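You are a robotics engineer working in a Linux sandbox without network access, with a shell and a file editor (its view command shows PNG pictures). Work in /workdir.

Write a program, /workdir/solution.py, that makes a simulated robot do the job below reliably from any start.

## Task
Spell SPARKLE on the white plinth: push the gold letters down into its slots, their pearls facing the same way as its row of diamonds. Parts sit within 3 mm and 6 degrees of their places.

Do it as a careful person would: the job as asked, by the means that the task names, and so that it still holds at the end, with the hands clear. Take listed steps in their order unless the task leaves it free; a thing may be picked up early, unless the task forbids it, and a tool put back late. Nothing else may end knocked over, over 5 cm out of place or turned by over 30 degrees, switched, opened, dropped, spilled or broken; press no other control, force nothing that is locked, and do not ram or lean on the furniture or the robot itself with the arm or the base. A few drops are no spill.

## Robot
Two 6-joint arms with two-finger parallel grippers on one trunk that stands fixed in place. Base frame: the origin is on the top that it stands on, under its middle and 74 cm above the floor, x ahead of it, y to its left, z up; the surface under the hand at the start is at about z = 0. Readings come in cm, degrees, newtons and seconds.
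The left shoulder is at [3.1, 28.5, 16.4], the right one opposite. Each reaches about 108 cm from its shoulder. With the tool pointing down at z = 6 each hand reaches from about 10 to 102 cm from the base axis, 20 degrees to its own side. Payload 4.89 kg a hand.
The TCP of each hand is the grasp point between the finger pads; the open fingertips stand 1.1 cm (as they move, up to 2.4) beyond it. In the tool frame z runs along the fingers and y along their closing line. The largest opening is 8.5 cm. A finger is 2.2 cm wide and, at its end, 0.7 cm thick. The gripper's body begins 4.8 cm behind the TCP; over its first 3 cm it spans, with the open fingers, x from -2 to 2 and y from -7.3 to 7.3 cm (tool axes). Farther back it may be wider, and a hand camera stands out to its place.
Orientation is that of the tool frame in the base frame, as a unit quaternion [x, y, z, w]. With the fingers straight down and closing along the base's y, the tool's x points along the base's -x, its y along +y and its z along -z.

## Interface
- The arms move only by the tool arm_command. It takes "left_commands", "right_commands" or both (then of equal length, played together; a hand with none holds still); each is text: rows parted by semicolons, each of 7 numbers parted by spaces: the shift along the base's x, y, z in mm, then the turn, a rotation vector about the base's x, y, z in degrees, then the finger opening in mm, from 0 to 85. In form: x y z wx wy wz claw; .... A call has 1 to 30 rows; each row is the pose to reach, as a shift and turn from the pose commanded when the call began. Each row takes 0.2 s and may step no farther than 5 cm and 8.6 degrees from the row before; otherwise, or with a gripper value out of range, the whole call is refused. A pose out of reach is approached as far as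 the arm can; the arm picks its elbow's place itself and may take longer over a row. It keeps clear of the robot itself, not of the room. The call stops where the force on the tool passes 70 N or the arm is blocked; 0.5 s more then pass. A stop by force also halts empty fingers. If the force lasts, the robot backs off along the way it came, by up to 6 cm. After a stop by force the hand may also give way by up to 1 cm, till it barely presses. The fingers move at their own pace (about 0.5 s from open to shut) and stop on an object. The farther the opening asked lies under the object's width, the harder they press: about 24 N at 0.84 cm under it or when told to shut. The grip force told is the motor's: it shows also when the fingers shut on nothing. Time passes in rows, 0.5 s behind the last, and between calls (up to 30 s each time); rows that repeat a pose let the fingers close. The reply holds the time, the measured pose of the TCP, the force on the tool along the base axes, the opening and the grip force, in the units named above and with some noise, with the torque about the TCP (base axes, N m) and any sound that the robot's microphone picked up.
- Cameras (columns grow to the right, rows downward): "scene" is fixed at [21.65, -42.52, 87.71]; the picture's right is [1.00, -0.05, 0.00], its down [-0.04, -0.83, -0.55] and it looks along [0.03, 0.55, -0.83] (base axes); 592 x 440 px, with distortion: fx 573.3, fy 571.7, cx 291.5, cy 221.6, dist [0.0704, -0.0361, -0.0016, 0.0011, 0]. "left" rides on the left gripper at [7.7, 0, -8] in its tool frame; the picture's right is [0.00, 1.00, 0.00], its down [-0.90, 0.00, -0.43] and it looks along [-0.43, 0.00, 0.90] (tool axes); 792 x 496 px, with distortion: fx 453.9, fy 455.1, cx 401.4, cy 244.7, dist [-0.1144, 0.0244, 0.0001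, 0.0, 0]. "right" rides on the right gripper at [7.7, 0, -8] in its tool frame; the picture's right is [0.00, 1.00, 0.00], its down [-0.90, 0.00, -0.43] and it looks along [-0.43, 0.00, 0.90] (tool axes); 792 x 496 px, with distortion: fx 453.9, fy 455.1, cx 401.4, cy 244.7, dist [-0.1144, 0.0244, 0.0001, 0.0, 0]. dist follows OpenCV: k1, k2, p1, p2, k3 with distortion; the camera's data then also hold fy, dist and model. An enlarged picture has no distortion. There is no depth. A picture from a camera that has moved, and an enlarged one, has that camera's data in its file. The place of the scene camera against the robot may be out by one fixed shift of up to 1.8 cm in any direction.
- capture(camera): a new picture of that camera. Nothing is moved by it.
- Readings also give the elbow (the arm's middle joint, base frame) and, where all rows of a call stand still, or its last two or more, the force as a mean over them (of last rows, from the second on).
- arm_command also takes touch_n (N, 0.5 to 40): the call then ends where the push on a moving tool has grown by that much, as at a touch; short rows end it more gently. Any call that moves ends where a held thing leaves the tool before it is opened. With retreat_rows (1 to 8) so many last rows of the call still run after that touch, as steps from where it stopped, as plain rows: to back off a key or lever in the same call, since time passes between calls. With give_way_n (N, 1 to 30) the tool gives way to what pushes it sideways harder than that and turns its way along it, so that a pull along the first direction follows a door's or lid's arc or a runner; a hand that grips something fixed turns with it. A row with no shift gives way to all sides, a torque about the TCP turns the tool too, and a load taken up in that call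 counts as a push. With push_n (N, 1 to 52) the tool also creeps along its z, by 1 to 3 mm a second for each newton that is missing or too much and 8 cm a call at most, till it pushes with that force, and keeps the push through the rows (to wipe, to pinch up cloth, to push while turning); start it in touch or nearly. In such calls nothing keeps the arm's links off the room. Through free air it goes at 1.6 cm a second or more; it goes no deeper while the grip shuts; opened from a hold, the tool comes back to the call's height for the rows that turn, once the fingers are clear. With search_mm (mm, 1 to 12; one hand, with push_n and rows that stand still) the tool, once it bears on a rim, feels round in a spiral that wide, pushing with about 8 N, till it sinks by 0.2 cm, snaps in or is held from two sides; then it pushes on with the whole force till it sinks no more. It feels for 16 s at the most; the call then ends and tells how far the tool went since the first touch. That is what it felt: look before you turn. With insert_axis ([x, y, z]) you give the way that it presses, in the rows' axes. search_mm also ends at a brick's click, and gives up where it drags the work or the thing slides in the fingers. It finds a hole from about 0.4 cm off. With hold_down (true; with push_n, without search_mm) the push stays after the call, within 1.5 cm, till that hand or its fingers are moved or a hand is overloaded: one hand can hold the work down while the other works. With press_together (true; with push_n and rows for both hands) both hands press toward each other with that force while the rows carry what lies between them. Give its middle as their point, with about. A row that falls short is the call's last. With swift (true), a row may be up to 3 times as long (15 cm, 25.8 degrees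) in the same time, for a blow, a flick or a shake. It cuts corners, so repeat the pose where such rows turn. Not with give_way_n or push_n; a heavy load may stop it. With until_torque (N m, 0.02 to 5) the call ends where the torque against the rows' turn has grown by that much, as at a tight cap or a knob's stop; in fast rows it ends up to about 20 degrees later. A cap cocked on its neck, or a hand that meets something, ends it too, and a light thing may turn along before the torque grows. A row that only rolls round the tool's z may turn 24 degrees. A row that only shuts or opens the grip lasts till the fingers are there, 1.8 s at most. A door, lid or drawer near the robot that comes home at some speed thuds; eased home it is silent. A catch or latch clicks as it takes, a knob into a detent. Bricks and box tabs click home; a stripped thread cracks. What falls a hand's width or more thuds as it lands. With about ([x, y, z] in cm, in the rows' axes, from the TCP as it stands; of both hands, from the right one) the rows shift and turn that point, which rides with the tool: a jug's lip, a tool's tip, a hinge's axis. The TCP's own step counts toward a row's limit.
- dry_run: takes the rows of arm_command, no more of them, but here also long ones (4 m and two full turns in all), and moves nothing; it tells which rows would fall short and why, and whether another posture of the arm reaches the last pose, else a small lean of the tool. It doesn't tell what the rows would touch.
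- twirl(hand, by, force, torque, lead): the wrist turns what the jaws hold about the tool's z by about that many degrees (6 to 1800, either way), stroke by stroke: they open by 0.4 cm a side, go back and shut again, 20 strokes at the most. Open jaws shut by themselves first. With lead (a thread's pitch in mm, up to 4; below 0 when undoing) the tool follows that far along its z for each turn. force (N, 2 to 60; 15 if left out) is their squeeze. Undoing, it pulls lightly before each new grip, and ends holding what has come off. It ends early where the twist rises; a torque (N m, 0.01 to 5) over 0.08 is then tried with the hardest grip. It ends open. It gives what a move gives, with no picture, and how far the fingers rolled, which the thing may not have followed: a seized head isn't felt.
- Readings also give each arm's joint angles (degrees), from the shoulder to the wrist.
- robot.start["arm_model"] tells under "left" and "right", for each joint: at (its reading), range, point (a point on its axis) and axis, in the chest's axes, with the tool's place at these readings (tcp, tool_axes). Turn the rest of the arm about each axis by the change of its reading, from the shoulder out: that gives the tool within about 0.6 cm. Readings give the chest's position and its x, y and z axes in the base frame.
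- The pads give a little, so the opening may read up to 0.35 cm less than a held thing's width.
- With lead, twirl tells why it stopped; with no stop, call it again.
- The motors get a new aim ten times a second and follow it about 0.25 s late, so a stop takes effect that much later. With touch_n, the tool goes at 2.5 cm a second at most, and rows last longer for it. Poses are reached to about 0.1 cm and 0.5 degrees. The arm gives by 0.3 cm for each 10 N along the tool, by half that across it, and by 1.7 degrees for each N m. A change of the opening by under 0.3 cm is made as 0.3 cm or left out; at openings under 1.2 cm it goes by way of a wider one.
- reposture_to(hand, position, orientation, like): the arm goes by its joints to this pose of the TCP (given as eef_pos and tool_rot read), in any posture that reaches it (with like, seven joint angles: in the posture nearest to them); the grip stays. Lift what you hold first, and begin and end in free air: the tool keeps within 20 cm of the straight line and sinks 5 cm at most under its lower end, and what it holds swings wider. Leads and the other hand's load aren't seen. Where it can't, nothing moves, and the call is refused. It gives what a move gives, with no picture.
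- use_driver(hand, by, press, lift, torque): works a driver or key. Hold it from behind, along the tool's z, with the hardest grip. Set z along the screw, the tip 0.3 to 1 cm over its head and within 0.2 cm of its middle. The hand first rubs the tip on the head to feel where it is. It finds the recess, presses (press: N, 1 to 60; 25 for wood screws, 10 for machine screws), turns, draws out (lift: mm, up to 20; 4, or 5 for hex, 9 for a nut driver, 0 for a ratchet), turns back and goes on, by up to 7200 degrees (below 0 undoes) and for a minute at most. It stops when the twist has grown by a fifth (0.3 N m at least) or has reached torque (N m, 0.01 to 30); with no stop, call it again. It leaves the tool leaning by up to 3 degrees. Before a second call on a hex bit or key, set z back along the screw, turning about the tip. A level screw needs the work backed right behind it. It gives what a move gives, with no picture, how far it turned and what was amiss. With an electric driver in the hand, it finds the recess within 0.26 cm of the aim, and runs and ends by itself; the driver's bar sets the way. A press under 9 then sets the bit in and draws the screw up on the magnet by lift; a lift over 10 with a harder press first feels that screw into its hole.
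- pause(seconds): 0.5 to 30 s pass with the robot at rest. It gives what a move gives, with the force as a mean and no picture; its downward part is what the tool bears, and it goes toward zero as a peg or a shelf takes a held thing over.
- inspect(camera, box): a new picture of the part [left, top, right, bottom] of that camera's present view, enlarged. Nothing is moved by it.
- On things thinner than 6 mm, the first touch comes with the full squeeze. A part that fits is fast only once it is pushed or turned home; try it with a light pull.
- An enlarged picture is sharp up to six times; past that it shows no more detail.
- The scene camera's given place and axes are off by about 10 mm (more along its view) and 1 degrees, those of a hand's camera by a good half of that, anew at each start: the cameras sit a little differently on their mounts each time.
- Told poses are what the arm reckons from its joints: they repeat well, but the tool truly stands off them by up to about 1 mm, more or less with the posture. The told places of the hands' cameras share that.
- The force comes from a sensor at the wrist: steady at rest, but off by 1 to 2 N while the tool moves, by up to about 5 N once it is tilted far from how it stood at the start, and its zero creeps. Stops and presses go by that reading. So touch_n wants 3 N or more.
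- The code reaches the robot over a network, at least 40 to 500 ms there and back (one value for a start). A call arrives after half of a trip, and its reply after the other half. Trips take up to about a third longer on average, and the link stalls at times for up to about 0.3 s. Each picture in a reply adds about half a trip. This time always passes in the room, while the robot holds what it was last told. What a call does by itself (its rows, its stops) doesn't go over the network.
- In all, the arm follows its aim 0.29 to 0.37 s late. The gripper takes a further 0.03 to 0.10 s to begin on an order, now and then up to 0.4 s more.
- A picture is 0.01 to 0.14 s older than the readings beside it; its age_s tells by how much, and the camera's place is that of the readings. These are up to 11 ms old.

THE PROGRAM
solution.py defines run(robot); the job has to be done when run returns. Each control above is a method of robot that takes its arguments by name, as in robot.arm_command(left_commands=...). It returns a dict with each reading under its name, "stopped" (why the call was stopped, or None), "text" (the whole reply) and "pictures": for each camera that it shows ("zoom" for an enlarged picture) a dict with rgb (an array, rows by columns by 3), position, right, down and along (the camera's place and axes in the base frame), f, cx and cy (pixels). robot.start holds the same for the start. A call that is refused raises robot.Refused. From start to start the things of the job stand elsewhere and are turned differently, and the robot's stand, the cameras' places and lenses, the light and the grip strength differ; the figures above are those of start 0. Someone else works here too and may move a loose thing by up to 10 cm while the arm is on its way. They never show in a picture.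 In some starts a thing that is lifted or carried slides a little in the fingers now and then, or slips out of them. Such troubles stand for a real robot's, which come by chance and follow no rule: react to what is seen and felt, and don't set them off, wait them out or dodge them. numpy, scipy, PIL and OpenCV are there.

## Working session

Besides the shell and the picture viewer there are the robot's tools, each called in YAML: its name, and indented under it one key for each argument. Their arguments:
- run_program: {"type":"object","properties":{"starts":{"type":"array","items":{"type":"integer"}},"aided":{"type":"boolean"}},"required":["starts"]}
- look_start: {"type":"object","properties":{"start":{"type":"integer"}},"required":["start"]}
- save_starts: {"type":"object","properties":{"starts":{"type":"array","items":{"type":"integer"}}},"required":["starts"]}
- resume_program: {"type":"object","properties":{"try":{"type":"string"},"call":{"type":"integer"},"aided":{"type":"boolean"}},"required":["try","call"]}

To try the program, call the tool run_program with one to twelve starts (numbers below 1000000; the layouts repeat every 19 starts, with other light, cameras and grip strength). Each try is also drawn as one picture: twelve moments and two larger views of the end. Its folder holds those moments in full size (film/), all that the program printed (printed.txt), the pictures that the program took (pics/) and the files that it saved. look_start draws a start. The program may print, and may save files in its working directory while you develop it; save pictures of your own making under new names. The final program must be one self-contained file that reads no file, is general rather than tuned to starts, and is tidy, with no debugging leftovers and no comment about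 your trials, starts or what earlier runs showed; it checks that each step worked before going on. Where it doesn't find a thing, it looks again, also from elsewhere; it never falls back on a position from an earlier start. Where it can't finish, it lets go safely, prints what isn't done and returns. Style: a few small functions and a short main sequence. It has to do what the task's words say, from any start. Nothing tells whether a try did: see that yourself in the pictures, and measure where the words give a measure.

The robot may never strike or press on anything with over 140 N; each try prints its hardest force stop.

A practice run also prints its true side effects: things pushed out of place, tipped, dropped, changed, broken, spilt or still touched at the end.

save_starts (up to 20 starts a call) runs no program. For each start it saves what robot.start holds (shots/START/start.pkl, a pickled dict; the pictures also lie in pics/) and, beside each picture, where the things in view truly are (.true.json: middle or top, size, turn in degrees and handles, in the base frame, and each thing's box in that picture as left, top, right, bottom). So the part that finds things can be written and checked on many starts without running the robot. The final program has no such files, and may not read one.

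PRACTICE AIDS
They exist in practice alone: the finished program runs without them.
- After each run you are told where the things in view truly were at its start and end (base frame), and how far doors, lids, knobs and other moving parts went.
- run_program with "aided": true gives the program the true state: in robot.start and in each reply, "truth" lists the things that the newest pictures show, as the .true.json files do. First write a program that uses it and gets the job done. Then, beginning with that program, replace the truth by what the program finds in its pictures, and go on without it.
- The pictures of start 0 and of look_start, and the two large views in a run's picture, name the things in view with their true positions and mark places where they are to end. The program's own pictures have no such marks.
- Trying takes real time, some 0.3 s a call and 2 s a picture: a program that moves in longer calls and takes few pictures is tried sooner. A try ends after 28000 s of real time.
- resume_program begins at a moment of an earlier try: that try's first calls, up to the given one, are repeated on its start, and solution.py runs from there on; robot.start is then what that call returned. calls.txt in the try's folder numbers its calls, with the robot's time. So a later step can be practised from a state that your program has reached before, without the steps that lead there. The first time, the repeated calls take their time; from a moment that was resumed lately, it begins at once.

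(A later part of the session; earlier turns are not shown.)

```bash
cd /workdir && cat src/d_move.py src/e_view.py
```

```text
# ---------------------------------------------------------------- the cell and moving in it

CLUTTER = 9.0  # nothing on the table is higher than this
PLAY = 1.4  # the fingers open this much wider than what they go round
FRONT_LIMIT, RIGHT_LIMIT = 69, -54.5  # the arms keep within this x and this y, short of the walls


@dataclass
class Cell:
    """The robot and what it knows."""
    robot: object
    now: dict
    claw: dict = field(default_factory=lambda: dict.fromkeys(HANDS, 8.5))
    things: dict = field(default_factory=dict)  # name: pose in the base frame
    held: dict = field(default_factory=dict)  # hand: (letter, the tool's pose in the letter's frame)
    mount: dict = field(default_factory=dict)  # hand: the camera's true pose in its told one
    front_known: bool = False
    unsure: bool = True
    setbacks: int = 0
    dice: np.random.Generator = field(default_factory=lambda: np.random.default_rng(0))

    def tool(self, hand):
        return pose(self.now[hand + "_eef_pos"], Rotation.from_quat(self.now[hand + "_tool_rot"]).as_matrix())

    def joints(self, hand):
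        return np.delete(self.now[hand + "_joint angles"], 2)

    def opening(self, hand):
        return round(self.now[hand + "_opening"], 1)

    def free_hands(self):
        return [hand for hand in HANDS if hand not in self.held]

    def slot(self, letter):
        return self.things["plinth"] @ pose(SLOTS[WORD.index(letter)] * X)


def room_gap(balls, floor):
    x, y, z, radius = np.moveaxis(balls, -1, 0)
    return (np.minimum(z - floor, np.minimum(FRONT_LIMIT - x, y - RIGHT_LIMIT)) - radius).min(-1)


def things_gap(things, balls):
    return np.min([thing_gap(name, frame, balls) for name, frame in things.items()], 0)


def gripper_balls(cell, hand):
    """The gripper as it is, with its load, in the tool frame."""
    load = [moved_balls(inverse(cell.held[hand][1]), LETTER_BALLS)] if hand in cell.held else []
    return np.vstack(load + [hand_balls(round(cell.claw[hand], 1) or cell.opening(hand))])


def body_balls(cell, hand, joints=None):
    joints = cell.joints(hand) if joints is None else joints
    gripper = moved_balls(skeleton(hand, joints)[-1], gripper_balls(cell, hand))
    return np.concatenate([*arm_balls(hand, joints), gripper], -2)


def clearance(hand, joints, gripper, floor=CLUTTER, others=POST[:0]):
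    """The least gap, in each posture, between an arm and the room, the robot and other balls."""
    foot, upper, fore, end = arm_balls(hand, joints)
    gripper = moved_balls(skeleton(hand, joints)[-1], gripper)
    front, links = np.concatenate([end, gripper], -2), np.concatenate([upper, fore, end], -2)
    others = np.vstack([others, POST, arm_balls(OTHER[hand], HOME[hand])[0][:4]])
    return np.min([room_gap(gripper, floor), room_gap(links, max(floor, CLUTTER - 1)) - .5,
                   ball_gap(np.concatenate([links, gripper], -2), others) - 1,
                   ball_gap(front, np.concatenate([foot, upper], -2)) - 2,
                   ball_gap(gripper[..., -5:, :], fore[..., 3:, :]) - 1], 0)


def effort(a, b):
    return length((b - a) * JOINT_COST)


def find_route(cell, hand, goal, margin=2.0):
    """Postures from the present one to the goal with free straight joint moves between them."""
    start, gripper, others = cell.joints(hand), gripper_balls(cell, hand), body_balls(cell, OTHER[hand])
    ends = clearance(hand, np.array([start, goal]), gripper, others=others)

    def free(a, b):
        line = np.linspace(a, b, int(np.abs((b - a) * JOINT_COST).max() * 50) + 4)
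        need = np.min([margin + 0 * line[:, 0], ends[0] - .2 + 4 * effort(start, line), ends[1] - .2 + 4 * effort(goal, line)], 0)
        return all((clearance(hand, line[k::4], gripper, others=others) > need[k::4]).all() for k in (1, 3, 0, 2))

    if not ends[1] > 0:
        return None
    if free(start, goal):
        return [start, goal]
    vias = start + cell.dice.uniform(-.1, 1.1, (500, 1)) * (goal - start)
    vias += cell.dice.normal(size=(500, 6)) * cell.dice.random((500, 1)) * [30, 30, 30, 40, 30, 30]
    vias = np.clip(vias, JOINT_LOW, JOINT_HIGH)
    vias = vias[clearance(hand, vias, gripper, others=others) > margin + 1]
    trees = [[start]], [[goal]]
    for via in vias[np.argsort(effort(start, vias) + effort(vias, goal))][:120]:
        joined = []
        for tree in trees:
            nearest = tree[:1] + sorted(tree[1:], key=lambda path: effort(path[-1], via))[:1]
            joined.append(next((path + [via] for path in nearest if free(path[-1], via)), None))
            tree += filter(None, joined[-1:])
        if all(joined):
            return joined[0] + joined[1][-2::-1]
    return None


def play(cell, hand, poses, **options):
    """Move through tool poses; True if the last one was reached."""
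    for first in range(0, len(poses), 26):
        part, origin = poses[first:first + 26], cell.tool(hand)
        rows = [(*(10 * (p[:3, 3] - origin[:3, 3])), *turn_between(origin, p), 10 * cell.claw[hand]) for p in part]
        text = "; ".join(" ".join(f"{value:.2f}" for value in row) for row in rows)
        cell.now = cell.robot.arm_command(**{hand + "_commands": text}, **options)
        for holder in list(cell.held):
            if cell.opening(holder) < .5:
                cell.unsure = True
                raise Trouble(f"{cell.held.pop(holder)[0]} slipped out of the {holder} hand")
        if cell.now["stopped"] or length(cell.tool(hand)[:3, 3] - part[-1][:3, 3]) > .6:
            return False
    return True


def follow(cell, hand, route, goal=None):
    if route is None:
        raise NoWay(f"the {hand} arm has no free way")
    poses = []
    for a, b in zip(route, route[1:]):
        line = skeleton(hand, np.linspace(a, b, 41))[-1]
        steps = [max(length(q[:3, 3] - p[:3, 3]) / 4.2, length(turn_between(p, q)) / 7.5) for p, q in zip(line, line[1:])]
        count = int(max(40 * max(steps), np.abs(b - a).max() / 9)) + 1
        shares = np.r_[.4, np.arange(1, count), count - .3, count] / count
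        poses += list(skeleton(hand, a + shares[:, None] * (b - a))[-1])
    if not play(cell, hand, poses + [poses[-1] if goal is None else goal]):
        raise Trouble(f"the {hand} arm stopped on its way ({cell.now['stopped']})")


def go_home(cell, hand):
    if effort(cell.joints(hand), HOME[hand]) > .05:
        follow(cell, hand, find_route(cell, hand, HOME[hand]))


def travel(cell, hand, goal, then=(), shoo=True):
    """Go to a tool pose through free air. The other hand leaves if it is in the way there or then."""
    joints = joints_for(hand, np.array([goal, *then]))
    crowded = shoo and not ball_gap(body_balls(cell, hand, joints), body_balls(cell, OTHER[hand])).min() > 2.5
    route = None if crowded else find_route(cell, hand, joints[0])
    if route is None and shoo:
        go_home(cell, OTHER[hand])
        route = find_route(cell, hand, joints[0])
    follow(cell, hand, route, goal)


def slide(cell, hand, goal, step=1.5, **options):
    """Move the tool in a straight line; True if it got there."""
    origin = cell.tool(hand)
    shift, twist = goal[:3, 3] - origin[:3, 3], turn_between(origin, goal)
    shares = np.linspace(0, 1, int(max(length(shift) / step, length(twist) / 4)) + 2)[1:, None]
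    return play(cell, hand, pose(origin[:3, 3] + shares * shift, turn(shares * twist) @ origin[:3, :3]), **options)


def feel(cell, hand, goal, force=6):
    """Slide to a pose that should be reached without a touch."""
    if not slide(cell, hand, goal, .5, touch_n=force):
        cell.unsure = True
        raise Trouble(f"the {hand} hand met something")


def set_claw(cell, hand, opening):
    cell.claw[hand] = min(opening, 8.5)
    play(cell, hand, [cell.tool(hand)] * 3)


def backed(tools, distance=7):
    return tools @ pose(-distance * Z)


def raised(tools, gripper):
    """The poses straight above these at which the gripper's balls are clear of the clutter."""
    balls = moved_balls(tools, gripper)
    rise = np.maximum(CLUTTER + 1 - (balls[..., 2] - balls[..., 3]).min(-1), 0)
    return pose(rise[..., None] * Z) @ tools


def withdraw(cell, hand):
    """Bring a hand up out of the clutter. If it is to be empty, it first opens and backs away."""
    if hand not in cell.held:
        if cell.claw[hand] == 0:
            set_claw(cell, hand, cell.opening(hand) + PLAY)
        slide(cell, hand, backed(cell.tool(hand)), 1)
    above = raised(cell.tool(hand), gripper_balls(cell, hand))
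    if above[2, 3] > cell.tool(hand)[2, 3] + .3:
        slide(cell, hand, above)


# ---------------------------------------------------------------- looking

CAMERA = pose([7.7, 0, -7.97], [[0, -.9028, -.43], [1, 0, 0], [0, -.43, .9028]])


def disc(radius):
    return cv2.getStructuringElement(cv2.MORPH_ELLIPSE, (2 * int(radius) + 1,) * 2)


def sample(image, pixels, outside=0):
    """The image's values at pixel positions of any shape."""
    flat = pixels.reshape(-1, 2).astype(np.float32)
    rows = np.pad(flat, ((0, -len(flat) % 512 + 512), (0, 0))).reshape(-1, 512, 2)
    values = cv2.remap(image, rows, None, cv2.INTER_LINEAR, borderValue=outside)
    return values.reshape(-1, *image.shape[2:])[:len(flat)].reshape(pixels.shape[:-1] + image.shape[2:])


@dataclass
class View:
    """A picture, where its camera stood, the robot's balls at that time and how far its subject is."""
    hand: str
    rgb: np.ndarray
    lens: np.ndarray
    bend: np.ndarray
    told: np.ndarray
    camera: np.ndarray
    robot: np.ndarray
    distance: float

    @property
    def eye(self):
        return self.camera[:3, 3]

    def scale(self, point):
        """Pixels to the cm at a point."""
        return self.lens[0, 0] / max((point - self.eye) @ self.camera[:3, 2], 1)

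    def pixels(self, points):
        local = (points - self.eye) @ self.camera[:3, :3]
        flat = local[..., :2] / np.maximum(local[..., 2:], .5)
        square = np.minimum(dot(flat, flat), 2)[..., None]
        return flat * (1 + self.bend[0] * square + self.bend[1] * square**2) * self.lens.diagonal()[:2] + self.lens[:2, 2]

    @cached_property
    def smooth(self):
        return cv2.GaussianBlur(self.rgb.astype(np.float32), (0, 0), .7)

    @cached_property
    def light(self):
        return self.smooth.mean(-1)

    @cached_property
    def warmth(self):
        """How much yellower than the grey table each pixel is."""
        yellow = self.smooth[..., :2].mean(-1) - self.smooth[..., 2]
        ratio = (yellow / (self.light + 1))[(self.light > 50) & (self.free > 0)]
        grey = np.median(ratio[ratio < np.percentile(ratio, 20) + .1]) if ratio.size else 0
        return yellow - np.float32(grey) * self.light

    @cached_property
    def tint(self):
        return self.warmth / (self.light + 40)

    @cached_property
    def gold(self):
        """From 0 to 1: whether a pixel shows gold, a narrow glaring strip or a pearl amid these."""
        scale = self.lens[0, 0] / self.distance
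        ground = cv2.morphologyEx(self.light, cv2.MORPH_OPEN, np.ones((int(2.2 * scale) | 1,) * 2, np.uint8))
        glare = np.minimum(((self.light - ground) / (self.light + 20) - .1) / .1, (self.light - 170) / 30)
        metal = np.clip(np.maximum((self.tint - .17) / .12, glare), 0, 1)
        pearl = cv2.morphologyEx(metal, cv2.MORPH_CLOSE, disc(.4 * scale + 1)) * np.clip((self.tint - .035) / .03, 0, 1)
        return cv2.morphologyEx(np.maximum(metal, pearl), cv2.MORPH_CLOSE, disc(.12 * scale + 1))

    def uncovered(self, balls):
        mask = np.ones(self.rgb.shape[:2], np.float32)
        for ball, (u, v) in zip(balls, self.pixels(balls[:, :3])):
            depth = (ball[:3] - self.eye) @ self.camera[:3, 2]
            if depth > ball[3]:
                cv2.circle(mask, (int(u), int(v)), int(self.lens[0, 0] * ball[3] / depth) + 4, 0, -1)
        return mask

    @cached_property
    def free(self):
        """1 where the robot is not in the picture."""
        return self.uncovered(self.robot)

    def sees(self, points, boxes=()):
        """Whether points are in the picture and behind neither the robot nor one of the boxes."""
        rays = points - self.eye
        reach, way = length(rays)[:, None], unit(rays)
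        centres = self.robot[:, :3] - self.eye
        along = way @ centres.T
        hit = (dot(centres, centres) - along**2 < (self.robot[:, 3] + .15)**2) & (along > 0) & (along < reach + .3)
        seen = ~hit.any(1) & (sample(np.ones_like(self.light[6:-6, 6:-6]), self.pixels(points) - 6) > .99)
        return seen & ~hidden(self.eye, points, boxes)


def hidden(eye, points, boxes):
    behind = np.zeros(len(points), bool)
    for centre, half in boxes:
        origin, ray = place(inverse(centre), [eye]), (points - eye) @ centre[:3, :3] + 1e-9
        a, b = (-half - origin) / ray, (half - origin) / ray
        enters, leaves = np.minimum(a, b).max(1), np.maximum(a, b).min(1)
        behind |= (enters < np.minimum(leaves, 1)) & (leaves > 0)
    return behind


def take_view(cell, hand, target):
    picture = cell.robot.capture(camera=hand)["pictures"][hand]
    lens = np.array([[picture["f"], 0, picture["cx"]], [0, picture["fy"], picture["cy"]], [0, 0, 1]])
    axes = Rotation.from_matrix(np.array([picture[axis] for axis in ("right", "down", "along")]).T)
    told = pose(picture["position"], axes.as_matrix())
    balls = [moved_balls(cell.tool(h), hand_balls(cell.opening(h))[:-5 if h == hand else None]) for h in HANDS]
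    balls += [part for h in HANDS for part in arm_balls(h, cell.joints(h))]
    return View(hand, picture["rgb"], lens, np.array(picture["dist"]), told,
                told @ cell.mount.get(hand, np.eye(4)), np.vstack(balls + [POST]), length(told[:3, 3] - target))


def bearing(heading, elevation):
    heading, elevation = np.broadcast_arrays(np.radians(heading), np.radians(elevation))
    return np.stack([np.cos(heading) * np.cos(elevation), np.sin(heading) * np.cos(elevation), np.sin(elevation)], -1)


SIDES = np.vstack([bearing(np.arange(0, 360, step), elevation)
                   for elevation, step in ((88, 360), (75, 45), (60, 30), (45, 20), (30, 20), (18, 20))])


def sight_line(eyes, target):
    """Balls that fill the way from cameras to a target, but for its last part."""
    return np.linspace(np.insert(eyes, 3, 1, axis=-1), np.r_[target, 3.5], 10, axis=-2)[..., :-2, :]


def viewpoints(cell, hand, target, distance, dislike, roll):
    """Costs and tool poses that show the target well; dislike rates the SIDES to look from."""
    costs = dislike(SIDES)
    sides, costs = SIDES[costs < 3], costs[costs < 3]
    right = unit(np.cross(Z, sides))
    level = np.stack([right, np.cross(-sides, right), -sides], -1)
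    ranges = distance * np.array([1, 1.25, 1.6])
    cameras = pose(target + ranges[:, None, None, None] * sides[:, None], level[:, None] @ turn(np.arange(0, 360, 30)[:, None] * Z))
    costs = costs[:, None] + np.array([0, .35, .9])[:, None, None] - cameras[..., :3, 0] @ roll
    eyes, tools = cameras.reshape(-1, 4, 4)[:, :3, 3], cameras.reshape(-1, 4, 4) @ inverse(CAMERA)
    joints = joints_for(hand, tools)
    costs = costs.ravel() + .3 * effort(cell.joints(hand), joints)
    others = body_balls(cell, OTHER[hand], HOME[OTHER[hand]])
    if OTHER[hand] in cell.held:
        others = np.vstack([body_balls(cell, OTHER[hand]) - [0, 0, drop, 0] for drop in (0, 8)])
    found = []
    for some in np.array_split(np.argsort(costs)[:min(1200, np.isfinite(costs).sum())], 20):
        if len(some) and len(found) < 6:
            sight, (foot, upper) = sight_line(eyes[some], target), arm_balls(hand, joints[some])[:2]
            good = clearance(hand, joints[some], gripper_balls(cell, hand), others=others) > 1.5
            good &= ball_gap(sight, np.concatenate([foot[:, 1:], upper], 1)) > 0
            good &= ball_gap(sight, np.vstack([POST, others[others[:, 3] > 2]])) > 0
            found += [(costs[k], hand, tools[k]) for k in some[good]]
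    return found[:6]


def look(cell, hands, target, distance, dislike, roll=0 * X):
    """Point the best placed of the hands' cameras at the target and take a picture."""
    cell.claw.update(dict.fromkeys(hands, 8.5))
    options = [option for hand in hands for option in viewpoints(cell, hand, target, distance, dislike, roll)]
    for _, hand, tool in sorted(options, key=lambda option: option[0]):
        eye, shoo = (tool @ CAMERA)[:3, 3], OTHER[hand] not in cell.held
        try:
            if shoo and ball_gap(sight_line(eye, target), body_balls(cell, OTHER[hand])[7:]) < 2:
                go_home(cell, OTHER[hand])
            travel(cell, hand, tool, shoo=shoo)
        except NoWay:
            continue
        return take_view(cell, hand, target)
    return None


def towards(side):
    return lambda sides: np.arccos(np.clip(sides @ unit(side), -1, 1)) * 2
```

```bash
cd /workdir && cat src/f_fit.py src/g_find.py
```

```text
# ---------------------------------------------------------------- fitting shapes to pictures

FREE, ON_TABLE = (3, 3, 3, 30, 30, 30), (3, 3, 1e-4, 1e-4, 1e-4, 30)


def silhouette(view, letter, frame):
    mask = np.zeros(view.rgb.shape[:2], np.uint8)
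    hulls = letter_hulls(letter)
    corners = np.round(16 * view.pixels(place(frame, np.vstack(hulls)))).astype(np.int32)
    for piece in np.split(corners, np.cumsum([len(hull) for hull in hulls])[:-1]):
        cv2.fillConvexPoly(mask, cv2.convexHull(piece), 1, shift=4)
    return mask


def visible_edges(view, name, frame, boxes):
    """The points of a thing's edges that stand out in a view, and their two normals."""
    local = letter_edges(name) if name in STROKES else block_edges(name.split()[0])
    points, first, second = place(frame, local[:, 0]), local[:, 1] @ frame[:3, :3].T, local[:, 2] @ frame[:3, :3].T
    keep = dot(first, view.eye - points) * dot(second, view.eye - points) < 0
    if name == "plinth":
        keep |= (np.abs(local[:, 0, 1]) < 1) & (np.abs(local[:, 0, 0]) < 17)
    elif name not in STROKES:
        points, keep = points - SIZES["stand"][2] * Z * ~keep[:, None], keep | True
    keep[keep] = view.sees(points[keep], boxes)
    return points[keep], first[keep], second[keep]


def edge_response(view, name, line):
    """How much each place on short lines across the edges looks like the thing's edge."""
    def fall(image, span):
        values = sample(image, line)
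        return ndimage.gaussian_filter1d(-values, span, axis=1, order=1, mode="nearest") * 5 * span

    if name not in STROKES:
        return fall(view.light, 1.5) * (1 if name == "plinth" else -1) / 60
    change = np.maximum(fall(view.warmth, 1.5), 0) + .5 * np.abs(fall(view.light, 1.5))
    return np.minimum(change / 30, 2) * np.clip(np.maximum(fall(view.gold, 4), fall(view.tint, 4) / .3), 0, 1)


def find_edges(view, name, frame, reach, boxes=()):
    """Edge points, how their image moves across the edge as they shift, how far off it is, and trust."""
    points, first, second = visible_edges(view, name, frame, boxes)
    centre = view.pixels(points)
    slope = np.stack([view.pixels(points + .01 * axis) - centre for axis in (X, Y, Z)], -1) / .01
    across = unit(dot(slope, np.cross(first, second)[:, None]))[:, ::-1] * [1, -1]
    outward = first + second if name in STROKES else first
    across *= np.sign(dot(across, dot(slope, outward[:, None])))[:, None]
    if name in STROKES:
        keep = sample(silhouette(view, name, frame), centre + 2 * across) == 0
        points, centre, slope, across = points[keep], centre[keep], slope[keep], across[keep]
    reach = max(reach * view.scale(frame[:3, 3]), 2.5)
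    offsets = np.arange(-reach - 3, reach + 3, .5)
    response = edge_response(view, name, centre[:, None] + offsets[:, None] * across[:, None])
    response *= np.exp(-.7 * (offsets / reach)**2) * (np.abs(offsets) <= reach)
    best = response.argmax(1)[:, None] if len(points) else np.zeros((0, 1), int)
    near = np.clip(response - .7 * np.take_along_axis(response, best, 1), 0, None)
    near *= np.abs(np.arange(len(offsets)) - best) <= 4
    trust = np.clip(np.take_along_axis(response, best, 1)[:, 0] / .5, 0, 1)
    return points, dot(np.swapaxes(slope, 1, 2), across[:, None]), near @ offsets / (near.sum(1) + 1e-9), trust


def robust_step(rows, misses, trust, spread):
    """The step that best explains the misses, outliers apart; spread is its prior's size."""
    step, scale = np.zeros(len(spread)), 1.5 * np.median(np.abs(misses[trust > .3]).tolist() + [1]) + .5
    for _ in range(6):
        weight = trust / (1 + ((misses - rows @ step) / scale)**2)
        step = np.linalg.solve(rows.T @ (rows * weight[:, None]) + np.diag(8 / np.square(spread)), rows.T @ (misses * weight))
        scale = max(.7 * scale, .7)
    return step


def motion_rows(points, gradient, pivot):
    return np.c_[gradient, np.radians(np.cross(points - pivot, gradient))]


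def moved_about(frame, step, pivot):
    return pose(pivot) @ nudge(step) @ pose(-pivot) @ frame


def fit(views, name, frame, reaches, spread=FREE, boxes=(), axes=np.eye(3)):
    """Move a thing's pose onto its edges in the views. Also gives the share of edges found in place.

    Each reach is how far edges are looked for in one round. The spread tells how freely the
    thing may shift along and turn about the axes."""
    axes = np.kron(np.eye(2), axes)
    for reach in reaches:
        pivot = box_of(name, frame)[0][:3, 3]
        points, gradient, misses, trust = (np.concatenate(part) for part in zip(
            *(find_edges(view, name, frame, reach, boxes) for view in views)))
        rows = np.c_[motion_rows(points, gradient, pivot) @ axes, np.ones(len(points))]
        step = robust_step(rows, misses, trust, np.r_[spread, .5])
        frame = moved_about(frame, axes @ step[:6], pivot)
    in_place = np.abs(misses - rows @ step) < .7 + .05 * length(gradient)
    return frame, (trust * in_place).sum() / (len(trust) + 5)


def boxes_but(things, name):
    return [box_of(other, frame) for other, frame in things.items() if other != name]


# ---------------------------------------------------------------- finding the plinth and the stands

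GRAIN = .4
TABLE = np.stack(np.meshgrid(np.arange(-8, 68, GRAIN), np.arange(-52, 92, GRAIN), [0.], indexing="ij"), -1)[:, :, 0]
DIAMOND_PITCH = 1.5


def plan_view(views, kind):
    """Over the table, at the height of a block's top: above 0 where it is as bright or dark as that top."""
    total, count = np.zeros((2,) + TABLE.shape[:2], np.float32)
    for view in views:
        pixels = view.pixels(TABLE + SIZES[kind][2] * Z)
        seen, light = sample(view.free, pixels) > .99, np.log(sample(view.light, pixels) + 10)
        if seen.any():
            contrast = np.clip(light - np.median(light[seen]), -.9, .6)
            total += seen * (contrast - .15 if kind == "plinth" else -contrast - .3)
            count += seen
    return total / np.maximum(count, 1)


def match_block(plan, kind):
    """The pose at which a block's top best matches a plan view."""
    long, wide, high = np.array(SIZES[kind]) / [2, 2, 1]
    grid = np.stack(np.meshgrid(*[np.arange(-52, 53) * GRAIN] * 2, [0.], indexing="ij"), -1)[:, :, 0]
    best = -np.inf, None
    for yaw in range(0, 180, 3):
        x, y, _ = np.moveaxis(np.abs(grid @ turn(yaw * Z)), -1, 0)
        beyond = np.maximum(x - long, y - wide)
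        inner, ring = beyond < 0, (beyond > 0) & (beyond < 1.6)
        pattern = inner / inner.sum() - ring / ring.sum()
        if kind == "plinth":
            slots = (y < .5) & (np.abs(x[..., None] - SLOTS).min(-1) < 1.1)
            pattern += .3 * (inner / inner.sum() - slots / slots.sum())
        score = cv2.filter2D(plan, -1, pattern.astype(np.float32), borderType=cv2.BORDER_CONSTANT)
        at = np.unravel_index(score.argmax(), score.shape)
        if score[at] > best[0]:
            best = score[at], pose(TABLE[at] + high * Z, turn(yaw * Z))
    return best[1]


def find_stands(cell, views):
    plan, stands = plan_view(views, "stand"), {}
    for name in ("stand 1", "stand 2", "stand 3"):
        frame, share = fit(views, name, match_block(plan, "stand"), (1, .6, .3), ON_TABLE, boxes_but(cell.things, name))
        plan[length(TABLE - frame[:3, 3]) < 11] = -.3
        if share > .4:
            stands[name] = frame
    cell.things = {name: frame for name, frame in cell.things.items() if not name.startswith("stand")} | stands


def seated(cell):
    """The letters that are known to stand in their slots."""
    misses = {name: mismatch(cell.things[name], cell.slot(name)) for name in WORD if name in cell.things}
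    return [name for name, (distance, angle) in misses.items() if distance < .3 and angle < 6]


def move_plinth(cell, frame):
    """Note a new pose of the plinth, with the letters in it. Its front stays the side that it was."""
    yaw = heading(frame)
    if "plinth" in cell.things and frame[:3, 0] @ cell.things["plinth"][:3, 0] < 0:
        yaw += 180
    letters = seated(cell)
    cell.things["plinth"] = pose([*frame[:2, 3], SIZES["plinth"][2]], turn(yaw * Z))
    cell.things.update({letter: cell.slot(letter) for letter in letters})


def fit_plinth(view, frame, spread, boxes):
    """The plinth's pose in a view, near the given one; None unless its edges, its ends too, are there."""
    frame, share = fit([view], "plinth", frame, (1, .6, .3, .15, .1), spread, boxes)
    points, _, misses, trust = find_edges(view, "plinth", frame, .3, boxes)
    ends = (trust * (np.abs(misses) < 2))[np.abs(place(inverse(frame), points)[:, 0]) > 17.9]
    return frame if share > .55 and ends.sum() > .4 * (len(ends) - 3) else None


def spot_plinth(cell, view, spread):
    """The plinth's pose, wherever it is in a view, or None."""
    frame = match_block(plan_view([view], "plinth"), "plinth")
    if frame[:3, 0] @ cell.things["plinth"][:3, 0] < 0:
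        frame = frame @ ABOUT_FACE
    letters = [box_of(letter, frame @ pose(SLOTS[WORD.index(letter)] * X)) for letter in seated(cell)]
    return fit_plinth(view, frame, spread, letters)


def relocate_plinth(cell):
    for side in (Z, Z + .6 * X, Z - .6 * Y, Z + .6 * Y):
        view = look(cell, cell.free_hands(), cell.things["plinth"][:3, 3], 40, towards(side))
        frame = spot_plinth(cell, view, ON_TABLE) if view else None
        if frame is not None:
            return move_plinth(cell, frame)
    raise Trouble("the plinth was not found")


def solve_mount(views, frames):
    """The camera's true place on its hand, the plinth's pose and the pixels that stay unexplained."""
    found = [find_edges(view, "plinth", frame, .1) for view, frame in zip(views, frames)]
    x, y, _ = np.mean([frame[:3, 3] for frame in frames], 0)
    mount, plinth = np.eye(4), pose([x, y, SIZES["plinth"][2]], turn(heading(frames[0]) * Z))
    for _ in range(5):
        rows, misses = [], []
        for view, frame, (points, gradient, miss, _) in zip(views, frames, found):
            camera = view.told @ mount
            now = place(plinth @ inverse(frame), points)
            local, slope = place(inverse(camera), now), gradient @ view.camera[:3, :3]
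            local *= place(inverse(view.camera), points)[:, 2:] / local[:, 2:]
            misses.append(miss - dot(slope, local - place(inverse(view.camera), points)))
            rows.append(np.c_[motion_rows(now, slope @ camera[:3, :3].T, plinth[:3, 3]),
                              -motion_rows(local, slope, 0), np.ones(len(now))])
        rows, misses, trust = np.vstack(rows), np.concatenate(misses), np.concatenate([f[3] for f in found])
        step = robust_step(rows, misses, trust, np.r_[ON_TABLE, 2, 2, 2, 2, 2, 2, .5])
        plinth, mount = moved_about(plinth, step, plinth[:3, 3]), mount @ nudge(step[6:])
    return mount, plinth, np.percentile(np.abs(misses - rows @ step)[trust > .5], 90)


def calibrate(cell, hand):
    """Learn how a camera sits on its hand from four views in which the plinth stood still."""
    views, frames = [], []
    for along, side, roll, distance in 3 * [(-10, Z, X, 24), (8, Z - .8 * Y, -X, 34), (10, Z, Y, 24), (-8, Z + .8 * Y, X, 34)]:
        plinth = cell.things["plinth"]
        view = look(cell, [hand], place(plinth, [along * X])[0], distance, towards(plinth[:3, :3] @ side),
                    plinth[:3, :3] @ roll * (.4 if plinth[0, 0] > 0 else -.4))
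        frame = spot_plinth(cell, view, FREE) if view else None
        if frame is None:
            continue
        views, frames = views[-3:] + [view], frames[-3:] + [frame]
        move_plinth(cell, frame)
        if len(views) == 4:
            mount, plinth, miss = solve_mount(views, frames)
            if miss < 1.5:
                cell.mount[hand] = mount
                move_plinth(cell, plinth)
                return
    raise Trouble(f"the {hand} camera found no steady plinth")


def diamond_evidence(view, plinth, side, boxes):
    """Above 0 if this long side of the plinth repeats at the diamonds' pitch, below 0 if it is plain."""
    x, z = np.meshgrid(np.arange(-16.5, 16.5, .05), np.arange(-2.3, -.6, .05))
    points = place(plinth, np.stack([x, 0 * x + side * SIZES["plinth"][1] / 2, z], -1))
    seen = view.sees(points[::11].reshape(-1, 3), boxes).reshape(-1, x.shape[1]).all(0)
    if seen.sum() * .05 < 4 * DIAMOND_PITCH:
        return 0
    light = np.log(sample(view.light, view.pixels(points)) + 10)
    ripple = np.clip(light - ndimage.gaussian_filter1d(light, 6), -.08, .08) * ndimage.minimum_filter1d(seen, 30)

    def power(waves):
        return (np.abs(ripple @ np.exp(2j * np.pi * np.outer(x[0], waves) / DIAMOND_PITCH))**2).mean()

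    return np.log(power([1, 2, 3, 4]) / power([1.4, 1.6, 2.4, 2.6, 3.4, 3.6]) + 1e-9) - .7


def find_front(cell):
    """Turn the plinth's frame so that its diamonds face the way of a letter's pearls."""
    evidence = 0
    for count, (along, side) in enumerate(product((0, -9, 9, 0), (-1, 1))):
        plinth = cell.things["plinth"]
        view = look(cell, cell.free_hands(), place(plinth, [(along, 3.5 * side, -1.4)])[0], 24,
                    towards(side * plinth[:3, 1] + .8 * Z))
        plinth = spot_plinth(cell, view, ON_TABLE) if view else None
        if plinth is not None:
            move_plinth(cell, plinth)
            evidence -= side * diamond_evidence(view, plinth, side, boxes_but(cell.things, "plinth"))
        if count and abs(evidence) > 1.8:
            cell.things["plinth"] = cell.things["plinth"] @ (ABOUT_FACE if evidence < 0 else np.eye(4))
            cell.front_known = True
            return
    raise Trouble("the diamonds were not seen")
```

```bash
cd /workdir && cat src/h_letters.py src/i_grips.py
```

```text
# ---------------------------------------------------------------- finding the letters

ATTITUDES = Rotation.random(3000, random_state=0).as_matrix()


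def blocks(things):
    return [box_of(name, frame) for name, frame in things.items() if name not in STROKES]


def gold_at(views, points, things):
    """How surely each point is gold in all the views that show it."""
    total, count = np.zeros((2, len(points)))
    for view in views:
        pixels = view.pixels(points)
        seen = (sample(view.free, pixels) > .99) & ~hidden(view.eye, points, blocks(things))
        total, count = total + seen * sample(view.gold, pixels), count + seen
    return np.where(count > 1, 1 - (count - total) / np.sqrt(count + 1e-9), 0)


def unexplained(points, things, margin):
    """Whether points lie clear of all known letters."""
    gaps = [letter_gap(name, place(inverse(frame), points)) for name, frame in things.items() if name in STROKES]
    return np.min(gaps + [np.full(len(points), np.inf)], 0) > margin


def settle(core, rotations, centres, pull):
    """One step of many poses of a set of points, each point drawn by the pull where it is."""
    arms = core @ np.swapaxes(rotations, 1, 2)
    pulls = pull(arms + centres[:, None])
    torque = np.cross(core, pulls @ rotations).sum(1)
    twist = torque @ inverse(dot(core, core).sum() * np.eye(3) - core.T @ core)
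    return rotations @ turn(np.degrees(1.6 * twist)), centres + 1.6 * pulls.mean(1), dot(pulls, pulls).mean(1)


def guess_letters(views, spot, things):
    """Letters and poses that fill the gold round a spot, best first."""
    step = .25
    grid = np.stack(np.meshgrid(*[np.arange(-28, 29) * step] * 3, indexing="ij"), -1) + spot
    points = grid.reshape(-1, 3)
    solid = ((gold_at(views, points, things) > .6) & (points[:, 2] > 0)).reshape(grid.shape[:3])
    body = grid[solid & (length(grid - spot) < 6)]
    body = body[unexplained(body, things, .6)]
    if len(body) < 100:
        return []
    depth = step * (ndimage.distance_transform_edt(~solid) - ndimage.distance_transform_edt(solid)) + .45
    slope = unit(np.stack(np.gradient(ndimage.gaussian_filter(depth, 1)), -1))
    pulls = (-np.clip(depth, 0, 1.5)[..., None] * slope).reshape(-1, 3)

    def pull(at):
        return pulls[np.clip(((at - points[0]) / step + .5).astype(int), 0, 56) @ [57 * 57, 57, 1]]

    body = body[np.linspace(0, len(body) - 1, 120).astype(int)]
    near = cdist(body, body) < np.linspace(3, 7, 6).repeat(20).reshape(6, 20).T.reshape(-1, 1)
    seeds, guesses = near @ body / near.sum(1)[:, None], []
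    for letter in STROKES:
        middle = letter_core(letter).mean(0)
        rotations, centres = ATTITUDES, np.resize(seeds, (len(ATTITUDES), 3))
        for rounds, keep in ((4, 500), (8, 60), (20, 60)):
            for _ in range(rounds):
                rotations, centres, strain = settle(letter_core(letter) - middle, rotations, centres, pull)
            cover = np.exp(-2 * letter_gap(letter, (body - centres[:, None]) @ rotations + middle)).mean(1)
            scores = cover * np.exp(-6 * strain)
            best = np.argsort(-scores)[:keep]
            rotations, centres, scores = rotations[best], centres[best], scores[best]
        for k, frame in enumerate(pose(centres, rotations) @ pose(-middle)):
            if k == 0 or (dot(rotations[:k], rotations[k]).sum(1) < 2.9).all():
                guesses.append((scores[k], letter, frame))
    return sorted(guesses, key=lambda guess: -guess[0])


def pearl_evidence(views, letter, frame, boxes):
    """Above 0 if the views show pearls on the letter's front and none on its back."""
    evidence = 0
    for view in views:
        facing = unit(view.eye - frame[:3, 3]) @ frame[:3, 1]
        lines = [upright(spaced(a, b, .07), .55 * np.sign(facing)) for a, b in segments(letter)]
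        points = place(frame, np.vstack([line[line[:, 2] > .8] for line in lines]))
        light, seen = np.log(sample(view.light, view.pixels(points)) + 10), view.sees(points, boxes)
        if abs(facing) > .3 and seen.sum() > 30:
            ripple = np.median(np.abs(ndimage.gaussian_filter1d(light, 1) - ndimage.gaussian_filter1d(light, 4))[seen])
            evidence -= facing * np.clip(np.log(ripple / .013 + 1e-9), -1.5, 1.5)
    return evidence


def rate(views, letter, frame, things):
    """Fit a letter; gives a score from its edges and from the gold that it explains, the share of edges and the pose."""
    boxes = boxes_but(things, None)
    frame, share = fit(views, letter, frame, (.5, .3, .15, .1), FREE, boxes)
    area = 0
    for view in views:
        mask = silhouette(view, letter, frame) * view.free
        for name in things.keys() & STROKES.keys():
            mask[silhouette(view, name, things[name]) > 0] = 0
        area += (mask * (2 * view.gold - 1)).sum() / view.scale(frame[:3, 3])**2 / len(views)
    return share + area / 25 + .05 * np.tanh(pearl_evidence(views, letter, frame, boxes)), share, letter, frame


def recognise(views, spot, things):
    """The likeliest letter at a spot, its pose and whether the views leave no doubt; None if there is none."""
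    rated = [rate(views, letter, frame, things) for _, letter, frame in guess_letters(views, spot, things)[:6]]
    if not rated:
        return None
    frame = max(rated, key=lambda item: item[0])[3]
    rated += [rate(views, letter, start, things) for letter in STROKES for start in (frame, frame @ ABOUT_FACE)]
    rated.sort(key=lambda item: -item[0])
    score, share, letter, frame = rated[0]
    rival = next(item[0] for item in rated if item[2] != letter or letter in WORD and mismatch(item[3], frame)[1] > 30)
    return letter, frame, share > .75 and score > rival + .05


def examine(cell, spot, views):
    """Take close views of a spot, adding to those at hand, until its letter is known; False if that fails."""
    normal = 0 * Y
    for _ in range(7):
        around = spot + 3.5 * np.vstack([np.eye(3), -X, -Y])
        near = [view for view in views if length(view.eye - spot) < 43 and view.sees(around).sum() > 3][-4:]
        if len(near) > 2:
            found = recognise(near, spot, cell.things)
            if found is None:
                return False
            letter, frame, sure = found
            if sure:
                cell.things[letter] = frame
                return True
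            normal = frame[:3, 1]
        taken = np.reshape([unit(view.eye - spot) for view in near], (-1, 3))

        def dislike(sides):
            height = np.abs(sides[:, 2] - (.75 if near else 1))
            return 3 * height + 3 * np.maximum(sides @ taken.T - .6, 0).sum(1) - 2 * np.abs(sides @ normal)

        views += filter(None, [look(cell, cell.free_hands(), spot, 25, dislike)])
    return False


def find_letters(cell, views):
    """Forget the letters that the views do not show, and examine the gold that no letter explains."""
    for letter in cell.things.keys() & STROKES.keys():
        if (gold_at(views, place(cell.things[letter], letter_core(letter)), cell.things) > .3).mean() < .6:
            del cell.things[letter]
    points = np.vstack([TABLE.reshape(-1, 3) + z * Z for z in np.arange(.7, 8, 1.4)])
    points, close_views = points[gold_at(views, points, cell.things) > .5], []
    for _ in range(14):
        rest = points[unexplained(points, cell.things, 1.3)][:4000]
        crowds = cdist(rest, rest) < 3
        if crowds.sum(1).max(initial=0) < 10 or cell.things.keys() | {held[0] for held in cell.held.values()} >= STROKES.keys():
            break
        spot = rest[crowds[crowds.sum(1).argmax()]].mean(0)
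        if not examine(cell, spot, close_views):
            points = points[length(points - spot) > 4]


def survey(cell):
    """Look over the whole table and note where everything is."""
    for hand in cell.held:
        go_home(cell, hand)
    first = cell.dice.uniform(0, 180) if cell.mount else 0
    views = [look(cell, cell.free_hands(), np.array([32, y, 0]), 48, towards(bearing(azimuth, 72)))
             for k, y in enumerate((-20, 0, 22, 44, 62)) for azimuth in (first + 180 * k, first + 180 * (k + 1))]
    views = list(filter(None, views))
    move_plinth(cell, match_block(plan_view(views, "plinth"), "plinth"))
    if len(cell.mount) == len(HANDS):
        relocate_plinth(cell)
    for hand in HANDS:
        if hand not in cell.mount:
            calibrate(cell, hand)
    for view in views:
        view.camera = view.told @ cell.mount[view.hand]
    find_stands(cell, views)
    if not cell.front_known:
        find_front(cell)
    find_letters(cell, views)
    cell.unsure = False


# ---------------------------------------------------------------- choosing grips
# A grip is the tool's pose in the letter's frame, with the width between the pads.

HANDOVER_COST = 1.0
LEANS = [(0, 1.1, 0), (0, .5, .12), (20, .7, .2), (35, .3, .3), (50, 0, .45)]  # lean, place of the pads' corner, cost


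def face_grips(letter):
    """Grips on a letter's front and back, from any side, each with its width and a cost."""
    strokes, tip = upright(np.vstack([spaced(a, b, .3) for a, b in segments(letter)])), fingertip(1.2)
    bar = upright(spaced(np.array([-2.2, .2]), np.array([2.2, .2]), .3))
    for angle, x, z in product(range(0, 360, 15), np.arange(-2.1, 2.2, .7), np.arange(.5, 5.6, .7)):
        grip = pose((x, -.1, z), turn(angle * Y)) @ pose(-tip * Z)
        points, foot = place(inverse(grip), strokes)[:, ::2], place(inverse(grip), bar)[:, ::2]
        held = points[(np.abs(points - [0, tip - 1.8]) < [.95, 1.65]).all(1)]
        if len(held) > 6 and min(points[:, 1].min() - .5, foot[:, 1].min() - 1.4) > -4.2:
            on_bar = (np.abs(foot - [0, tip - 1.9]) < [1.5, 2.3]).all(1).any()
            middle = held.mean(0)
            cost = .9 / np.sqrt(len(held)) + .2 / length(held.std(0)) + .15 * abs(middle[0]) + .05 * abs(middle[1] - 1)
            yield grip, 1.2 + .15 * on_bar, cost + .2 * on_bar - .3


def edge_grips(letter):
    """Grips on two opposite edges of a letter, from its front or its back."""
    rim = np.vstack([border(outline, .25) for outline, _ in prisms(letter)])
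    points, normals = upright(rim[letter_gap(letter, upright(rim[:, 0] + .2 * rim[:, 1])) > .12]).swapaxes(0, 1)
    flat = ((normals @ normals.T > .999) & (cdist(points, points) < .7)).sum(1) > 2
    apart = points[:, None] - points
    square = np.minimum(dot(unit(apart), normals[:, None]), -dot(unit(apart), normals))
    for i, j in np.argwhere((square > .985) & (length(apart) > .8) & (length(apart) < 7.25)):
        width, across, middle = length(apart[i, j]), unit(apart[i, j]), (points[i] + points[j]) / 2
        cost = 0 if abs(width - 4.4) < .02 and middle[2] < .5 else .15 if flat[i] and flat[j] else .45
        cost += 12 * (1 - square[i, j]) + .03 * length(middle - 2.5 * Z) + .3 * (width > 6.5)
        for side, depth, (lean, aside, extra) in product((Y, -Y), (.45, .25), LEANS):
            corner = pose(middle, np.array([np.cross(across, side), across, side]).T) @ pose((aside, 0, depth), turn(-lean * Y))
            grip = corner @ pose((-1.1, 0, -fingertip(width)))
            if thing_gap(letter, np.eye(4), hands_at(grip, [width + .15, width + PLAY])).min() > 0:
                yield grip, width, cost + extra + .45 - depth


@cache
def grips_of(letter):
    """Arrays of grips, widths and costs: the best of each group of like grips, both ways round."""
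    best = {}
    for grip, width, cost in sorted([*face_grips(letter), *edge_grips(letter)], key=lambda item: item[2]):
        group = np.r_[grip[:3, 3] * [.8, 5, .8], 8 * grip[:3, 2], 2 * np.abs(grip[:3, 1]), width]
        best.setdefault(tuple(np.round(group)), (grip, width, cost))
    grips, widths, costs = map(np.array, zip(*best.values()))
    return np.concatenate([grips, grips @ ABOUT_FACE]), np.tile(widths, 2), np.tile(costs, 2)


def on_faces(grips):
    return np.abs(grips[..., 1, 1]) > .9


def lifted(frame, tools, gripper):
    """Tool poses raised until both the gripper and its letter, now at that frame, are clear of the clutter."""
    rise = CLUTTER + 1 - (place(frame, LETTER_BALLS[:, :3])[:, 2] - LETTER_BALLS[:, 3]).min()
    return raised(pose(rise * Z) @ tools, gripper)


def reach_costs(cell, hand, letter, frame, grips, widths):
    """How awkward it is to take a letter from a pose, or to leave it there, with each grip."""
    costs, tools = np.full(len(grips), np.inf), frame @ grips
    some = np.flatnonzero((tools[:, 2, 2] < -.3) & np.isfinite(joints_for(hand, tools)[:, 0]))
    if not len(some):
        return costs
    tools, wide, shut = tools[some], hands_at(np.eye(4), widths[some] + PLAY), hands_at(np.eye(4), widths[some])
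    others = {name: at for name, at in cell.things.items() if name != letter and length(at[:3, 3] - frame[:3, 3]) < 40}
    empty = np.array([tools, backed(tools, 2), backed(tools, 4.5), backed(tools), raised(backed(tools), wide)])
    loaded = np.array([tools, pose(3 * Z) @ tools, lifted(frame, tools, shut)])
    gap = np.minimum(things_gap(others | {letter: frame}, moved_balls(empty, wide)).min(0),
                     things_gap(others, moved_balls(loaded, shut)).min(0))
    joints = joints_for(hand, np.concatenate([empty[[4, 3, 0]], loaded[1:]]))
    keep = (gap > .1) & (room_gap(moved_balls(tools, shut), 0) > .12) & (np.abs(np.diff(joints, axis=0)).max((0, 2)) < 45)
    some, gap, joints, wide = some[keep], gap[keep], joints[:, keep], wide[keep]
    if len(some):
        room = np.min([clearance(hand, posture, wide, floor) for posture, floor in zip(joints, (CLUTTER, -9, -9, -9, CLUTTER - 1))], 0)
        limits = np.minimum(joints - JOINT_LOW, JOINT_HIGH - joints).min((0, 2))
        penalty = 1.5 * np.maximum(.55 - gap, 0) + np.maximum(.8 - room, 0) + np.maximum(.3 - limits / 40, 0)
        costs[some] = np.where(room > 0, penalty + .4 * (1 + tools[keep, 2, 2]) + .05 * effort(HOME[hand], joints[0]), np.inf)
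    return costs


def insert_costs(cell, hand, letter, grips, widths):
    costs, some = np.full(len(grips), np.inf), on_faces(grips) & (grips[:, 2, 2] < -.65)
    costs[some] = reach_costs(cell, hand, letter, cell.slot(letter), grips[some], widths[some]) + 1 + grips[some, 2, 2]
    return costs


def onward_costs(cell, hand, letter, grips, widths):
    """The cost of getting from each of a hand's grips into the slot, by way of the other hand if need be."""
    theirs, their_widths, costs = grips_of(letter)
    costs = costs + insert_costs(cell, OTHER[hand], letter, theirs, their_widths) + HANDOVER_COST
    best = np.minimum(insert_costs(cell, hand, letter, grips, widths), 3.5 * HANDOVER_COST)
    mine = hands_at(grips, widths + PLAY / 2)
    for k in np.argsort(costs)[:50]:
        some = best > costs[k]
        if some.any():
            gap = ball_gap(mine[some], hands_at(theirs[k], [their_widths[k] + PLAY / 2])[0])
            best[some] = np.minimum(best[some], np.where(gap > .6, costs[k] + .4 * np.maximum(1.3 - gap, 0), np.inf))
    return best


def shuffled(cell, costs):
    """After setbacks, chance has a say, so that a choice that failed is not made again and again."""
    return costs + .08 * cell.setbacks * cell.dice.random(len(costs))


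def plan_pick(cell, letter):
    """The cost, the hand, the grip and its width for the best way to pick up a letter."""
    frame, (grips, widths, costs) = cell.things[letter], grips_of(letter)
    others = {name: at for name, at in cell.things.items() if name != letter}
    rising = [moved_balls(pose(rise * Z) @ frame, np.insert(letter_core(letter), 3, .3, axis=1)) for rise in (.8, 1.6, 3, 5)]
    covered = things_gap(others, np.vstack(rising)) < 0
    plans = [(np.inf, None, None, None)]
    for hand in HANDS:
        total = shuffled(cell, costs + reach_costs(cell, hand, letter, frame, grips, widths)) + 2 * covered
        some = np.argsort(total)[:min(200, np.isfinite(total).sum())]
        if len(some):
            total = total[some] + onward_costs(cell, hand, letter, grips[some], widths[some])
            plans.append((total.min(), hand, grips[some[total.argmin()]], widths[some[total.argmin()]]))
    return min(plans, key=lambda plan: plan[0])


def find_meeting(cell, giver, grip, width):
    """A pose of the held letter at which the other hand can take it with this grip, or None."""
    taker, hold = OTHER[giver], cell.held[giver][1]
    frames = pose(cell.dice.uniform((30, -10, 17), (52, 35, 27), (4 * len(ATTITUDES), 3)), np.tile(ATTITUDES, (4, 1, 1)))
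    mine = joints_for(giver, frames @ np.array([hold, backed(hold)])[:, None])
    theirs = joints_for(taker, frames @ np.array([grip, backed(grip)])[:, None])
    costs = .3 * effort(cell.joints(giver), mine).mean(0) + .3 * effort(HOME[taker], theirs).mean(0) + .03 * frames[:, 2, 3]
    costs += 2 * np.maximum(frames[:, 2] @ hold[:, 2], frames[:, 2] @ grip[:, 2])
    some = np.argsort(costs)[:min(150, np.isfinite(costs).sum())]
    for k in some:
        if np.abs(np.diff(mine[:, k], axis=0)).max() < 30 and np.abs(np.diff(theirs[:, k], axis=0)).max() < 30:
            gaps = [clearance(giver, mine[:, k], gripper_balls(cell, giver), others=np.vstack(arm_balls(taker, theirs[0, k]))),
                    clearance(taker, theirs[:, k], hand_balls(round(width + PLAY, 1)), others=np.vstack(arm_balls(giver, mine[0, k])))]
            if np.min(gaps) > 1.5:
                return frames[k]
    return None


def plan_handover(cell, giver):
    """The other hand's grip on the held letter, its width, and where the letter is to be for that."""
    (letter, hold), opening = cell.held[giver], cell.opening(giver)
    grips, widths, costs = (part[on_faces(grips_of(letter)[0])] for part in grips_of(letter))
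    mine = np.vstack([*hands_at(hold, [opening]), *hands_at(np.array([backed(hold, back) for back in (0, 2, 4)]), [opening + PLAY] * 3)])
    gap = np.min([ball_gap(hands_at(backed(grips, back), widths + play), mine)
                  for back, play in ((0, 0), (0, PLAY), (2, PLAY), (4, PLAY))], 0)
    grips, widths, costs, gap = (part[gap > .3] for part in (grips, widths, costs, gap))
    if len(grips):
        costs = costs + onward_costs(cell, OTHER[giver], letter, grips, widths) + .6 * np.maximum(1 - gap, 0)
    for k in np.argsort(shuffled(cell, costs))[:12]:
        frame = find_meeting(cell, giver, grips[k], widths[k])
        if frame is not None:
            return grips[k], widths[k], frame
    raise Trouble(f"the hands cannot pass {letter}")
```

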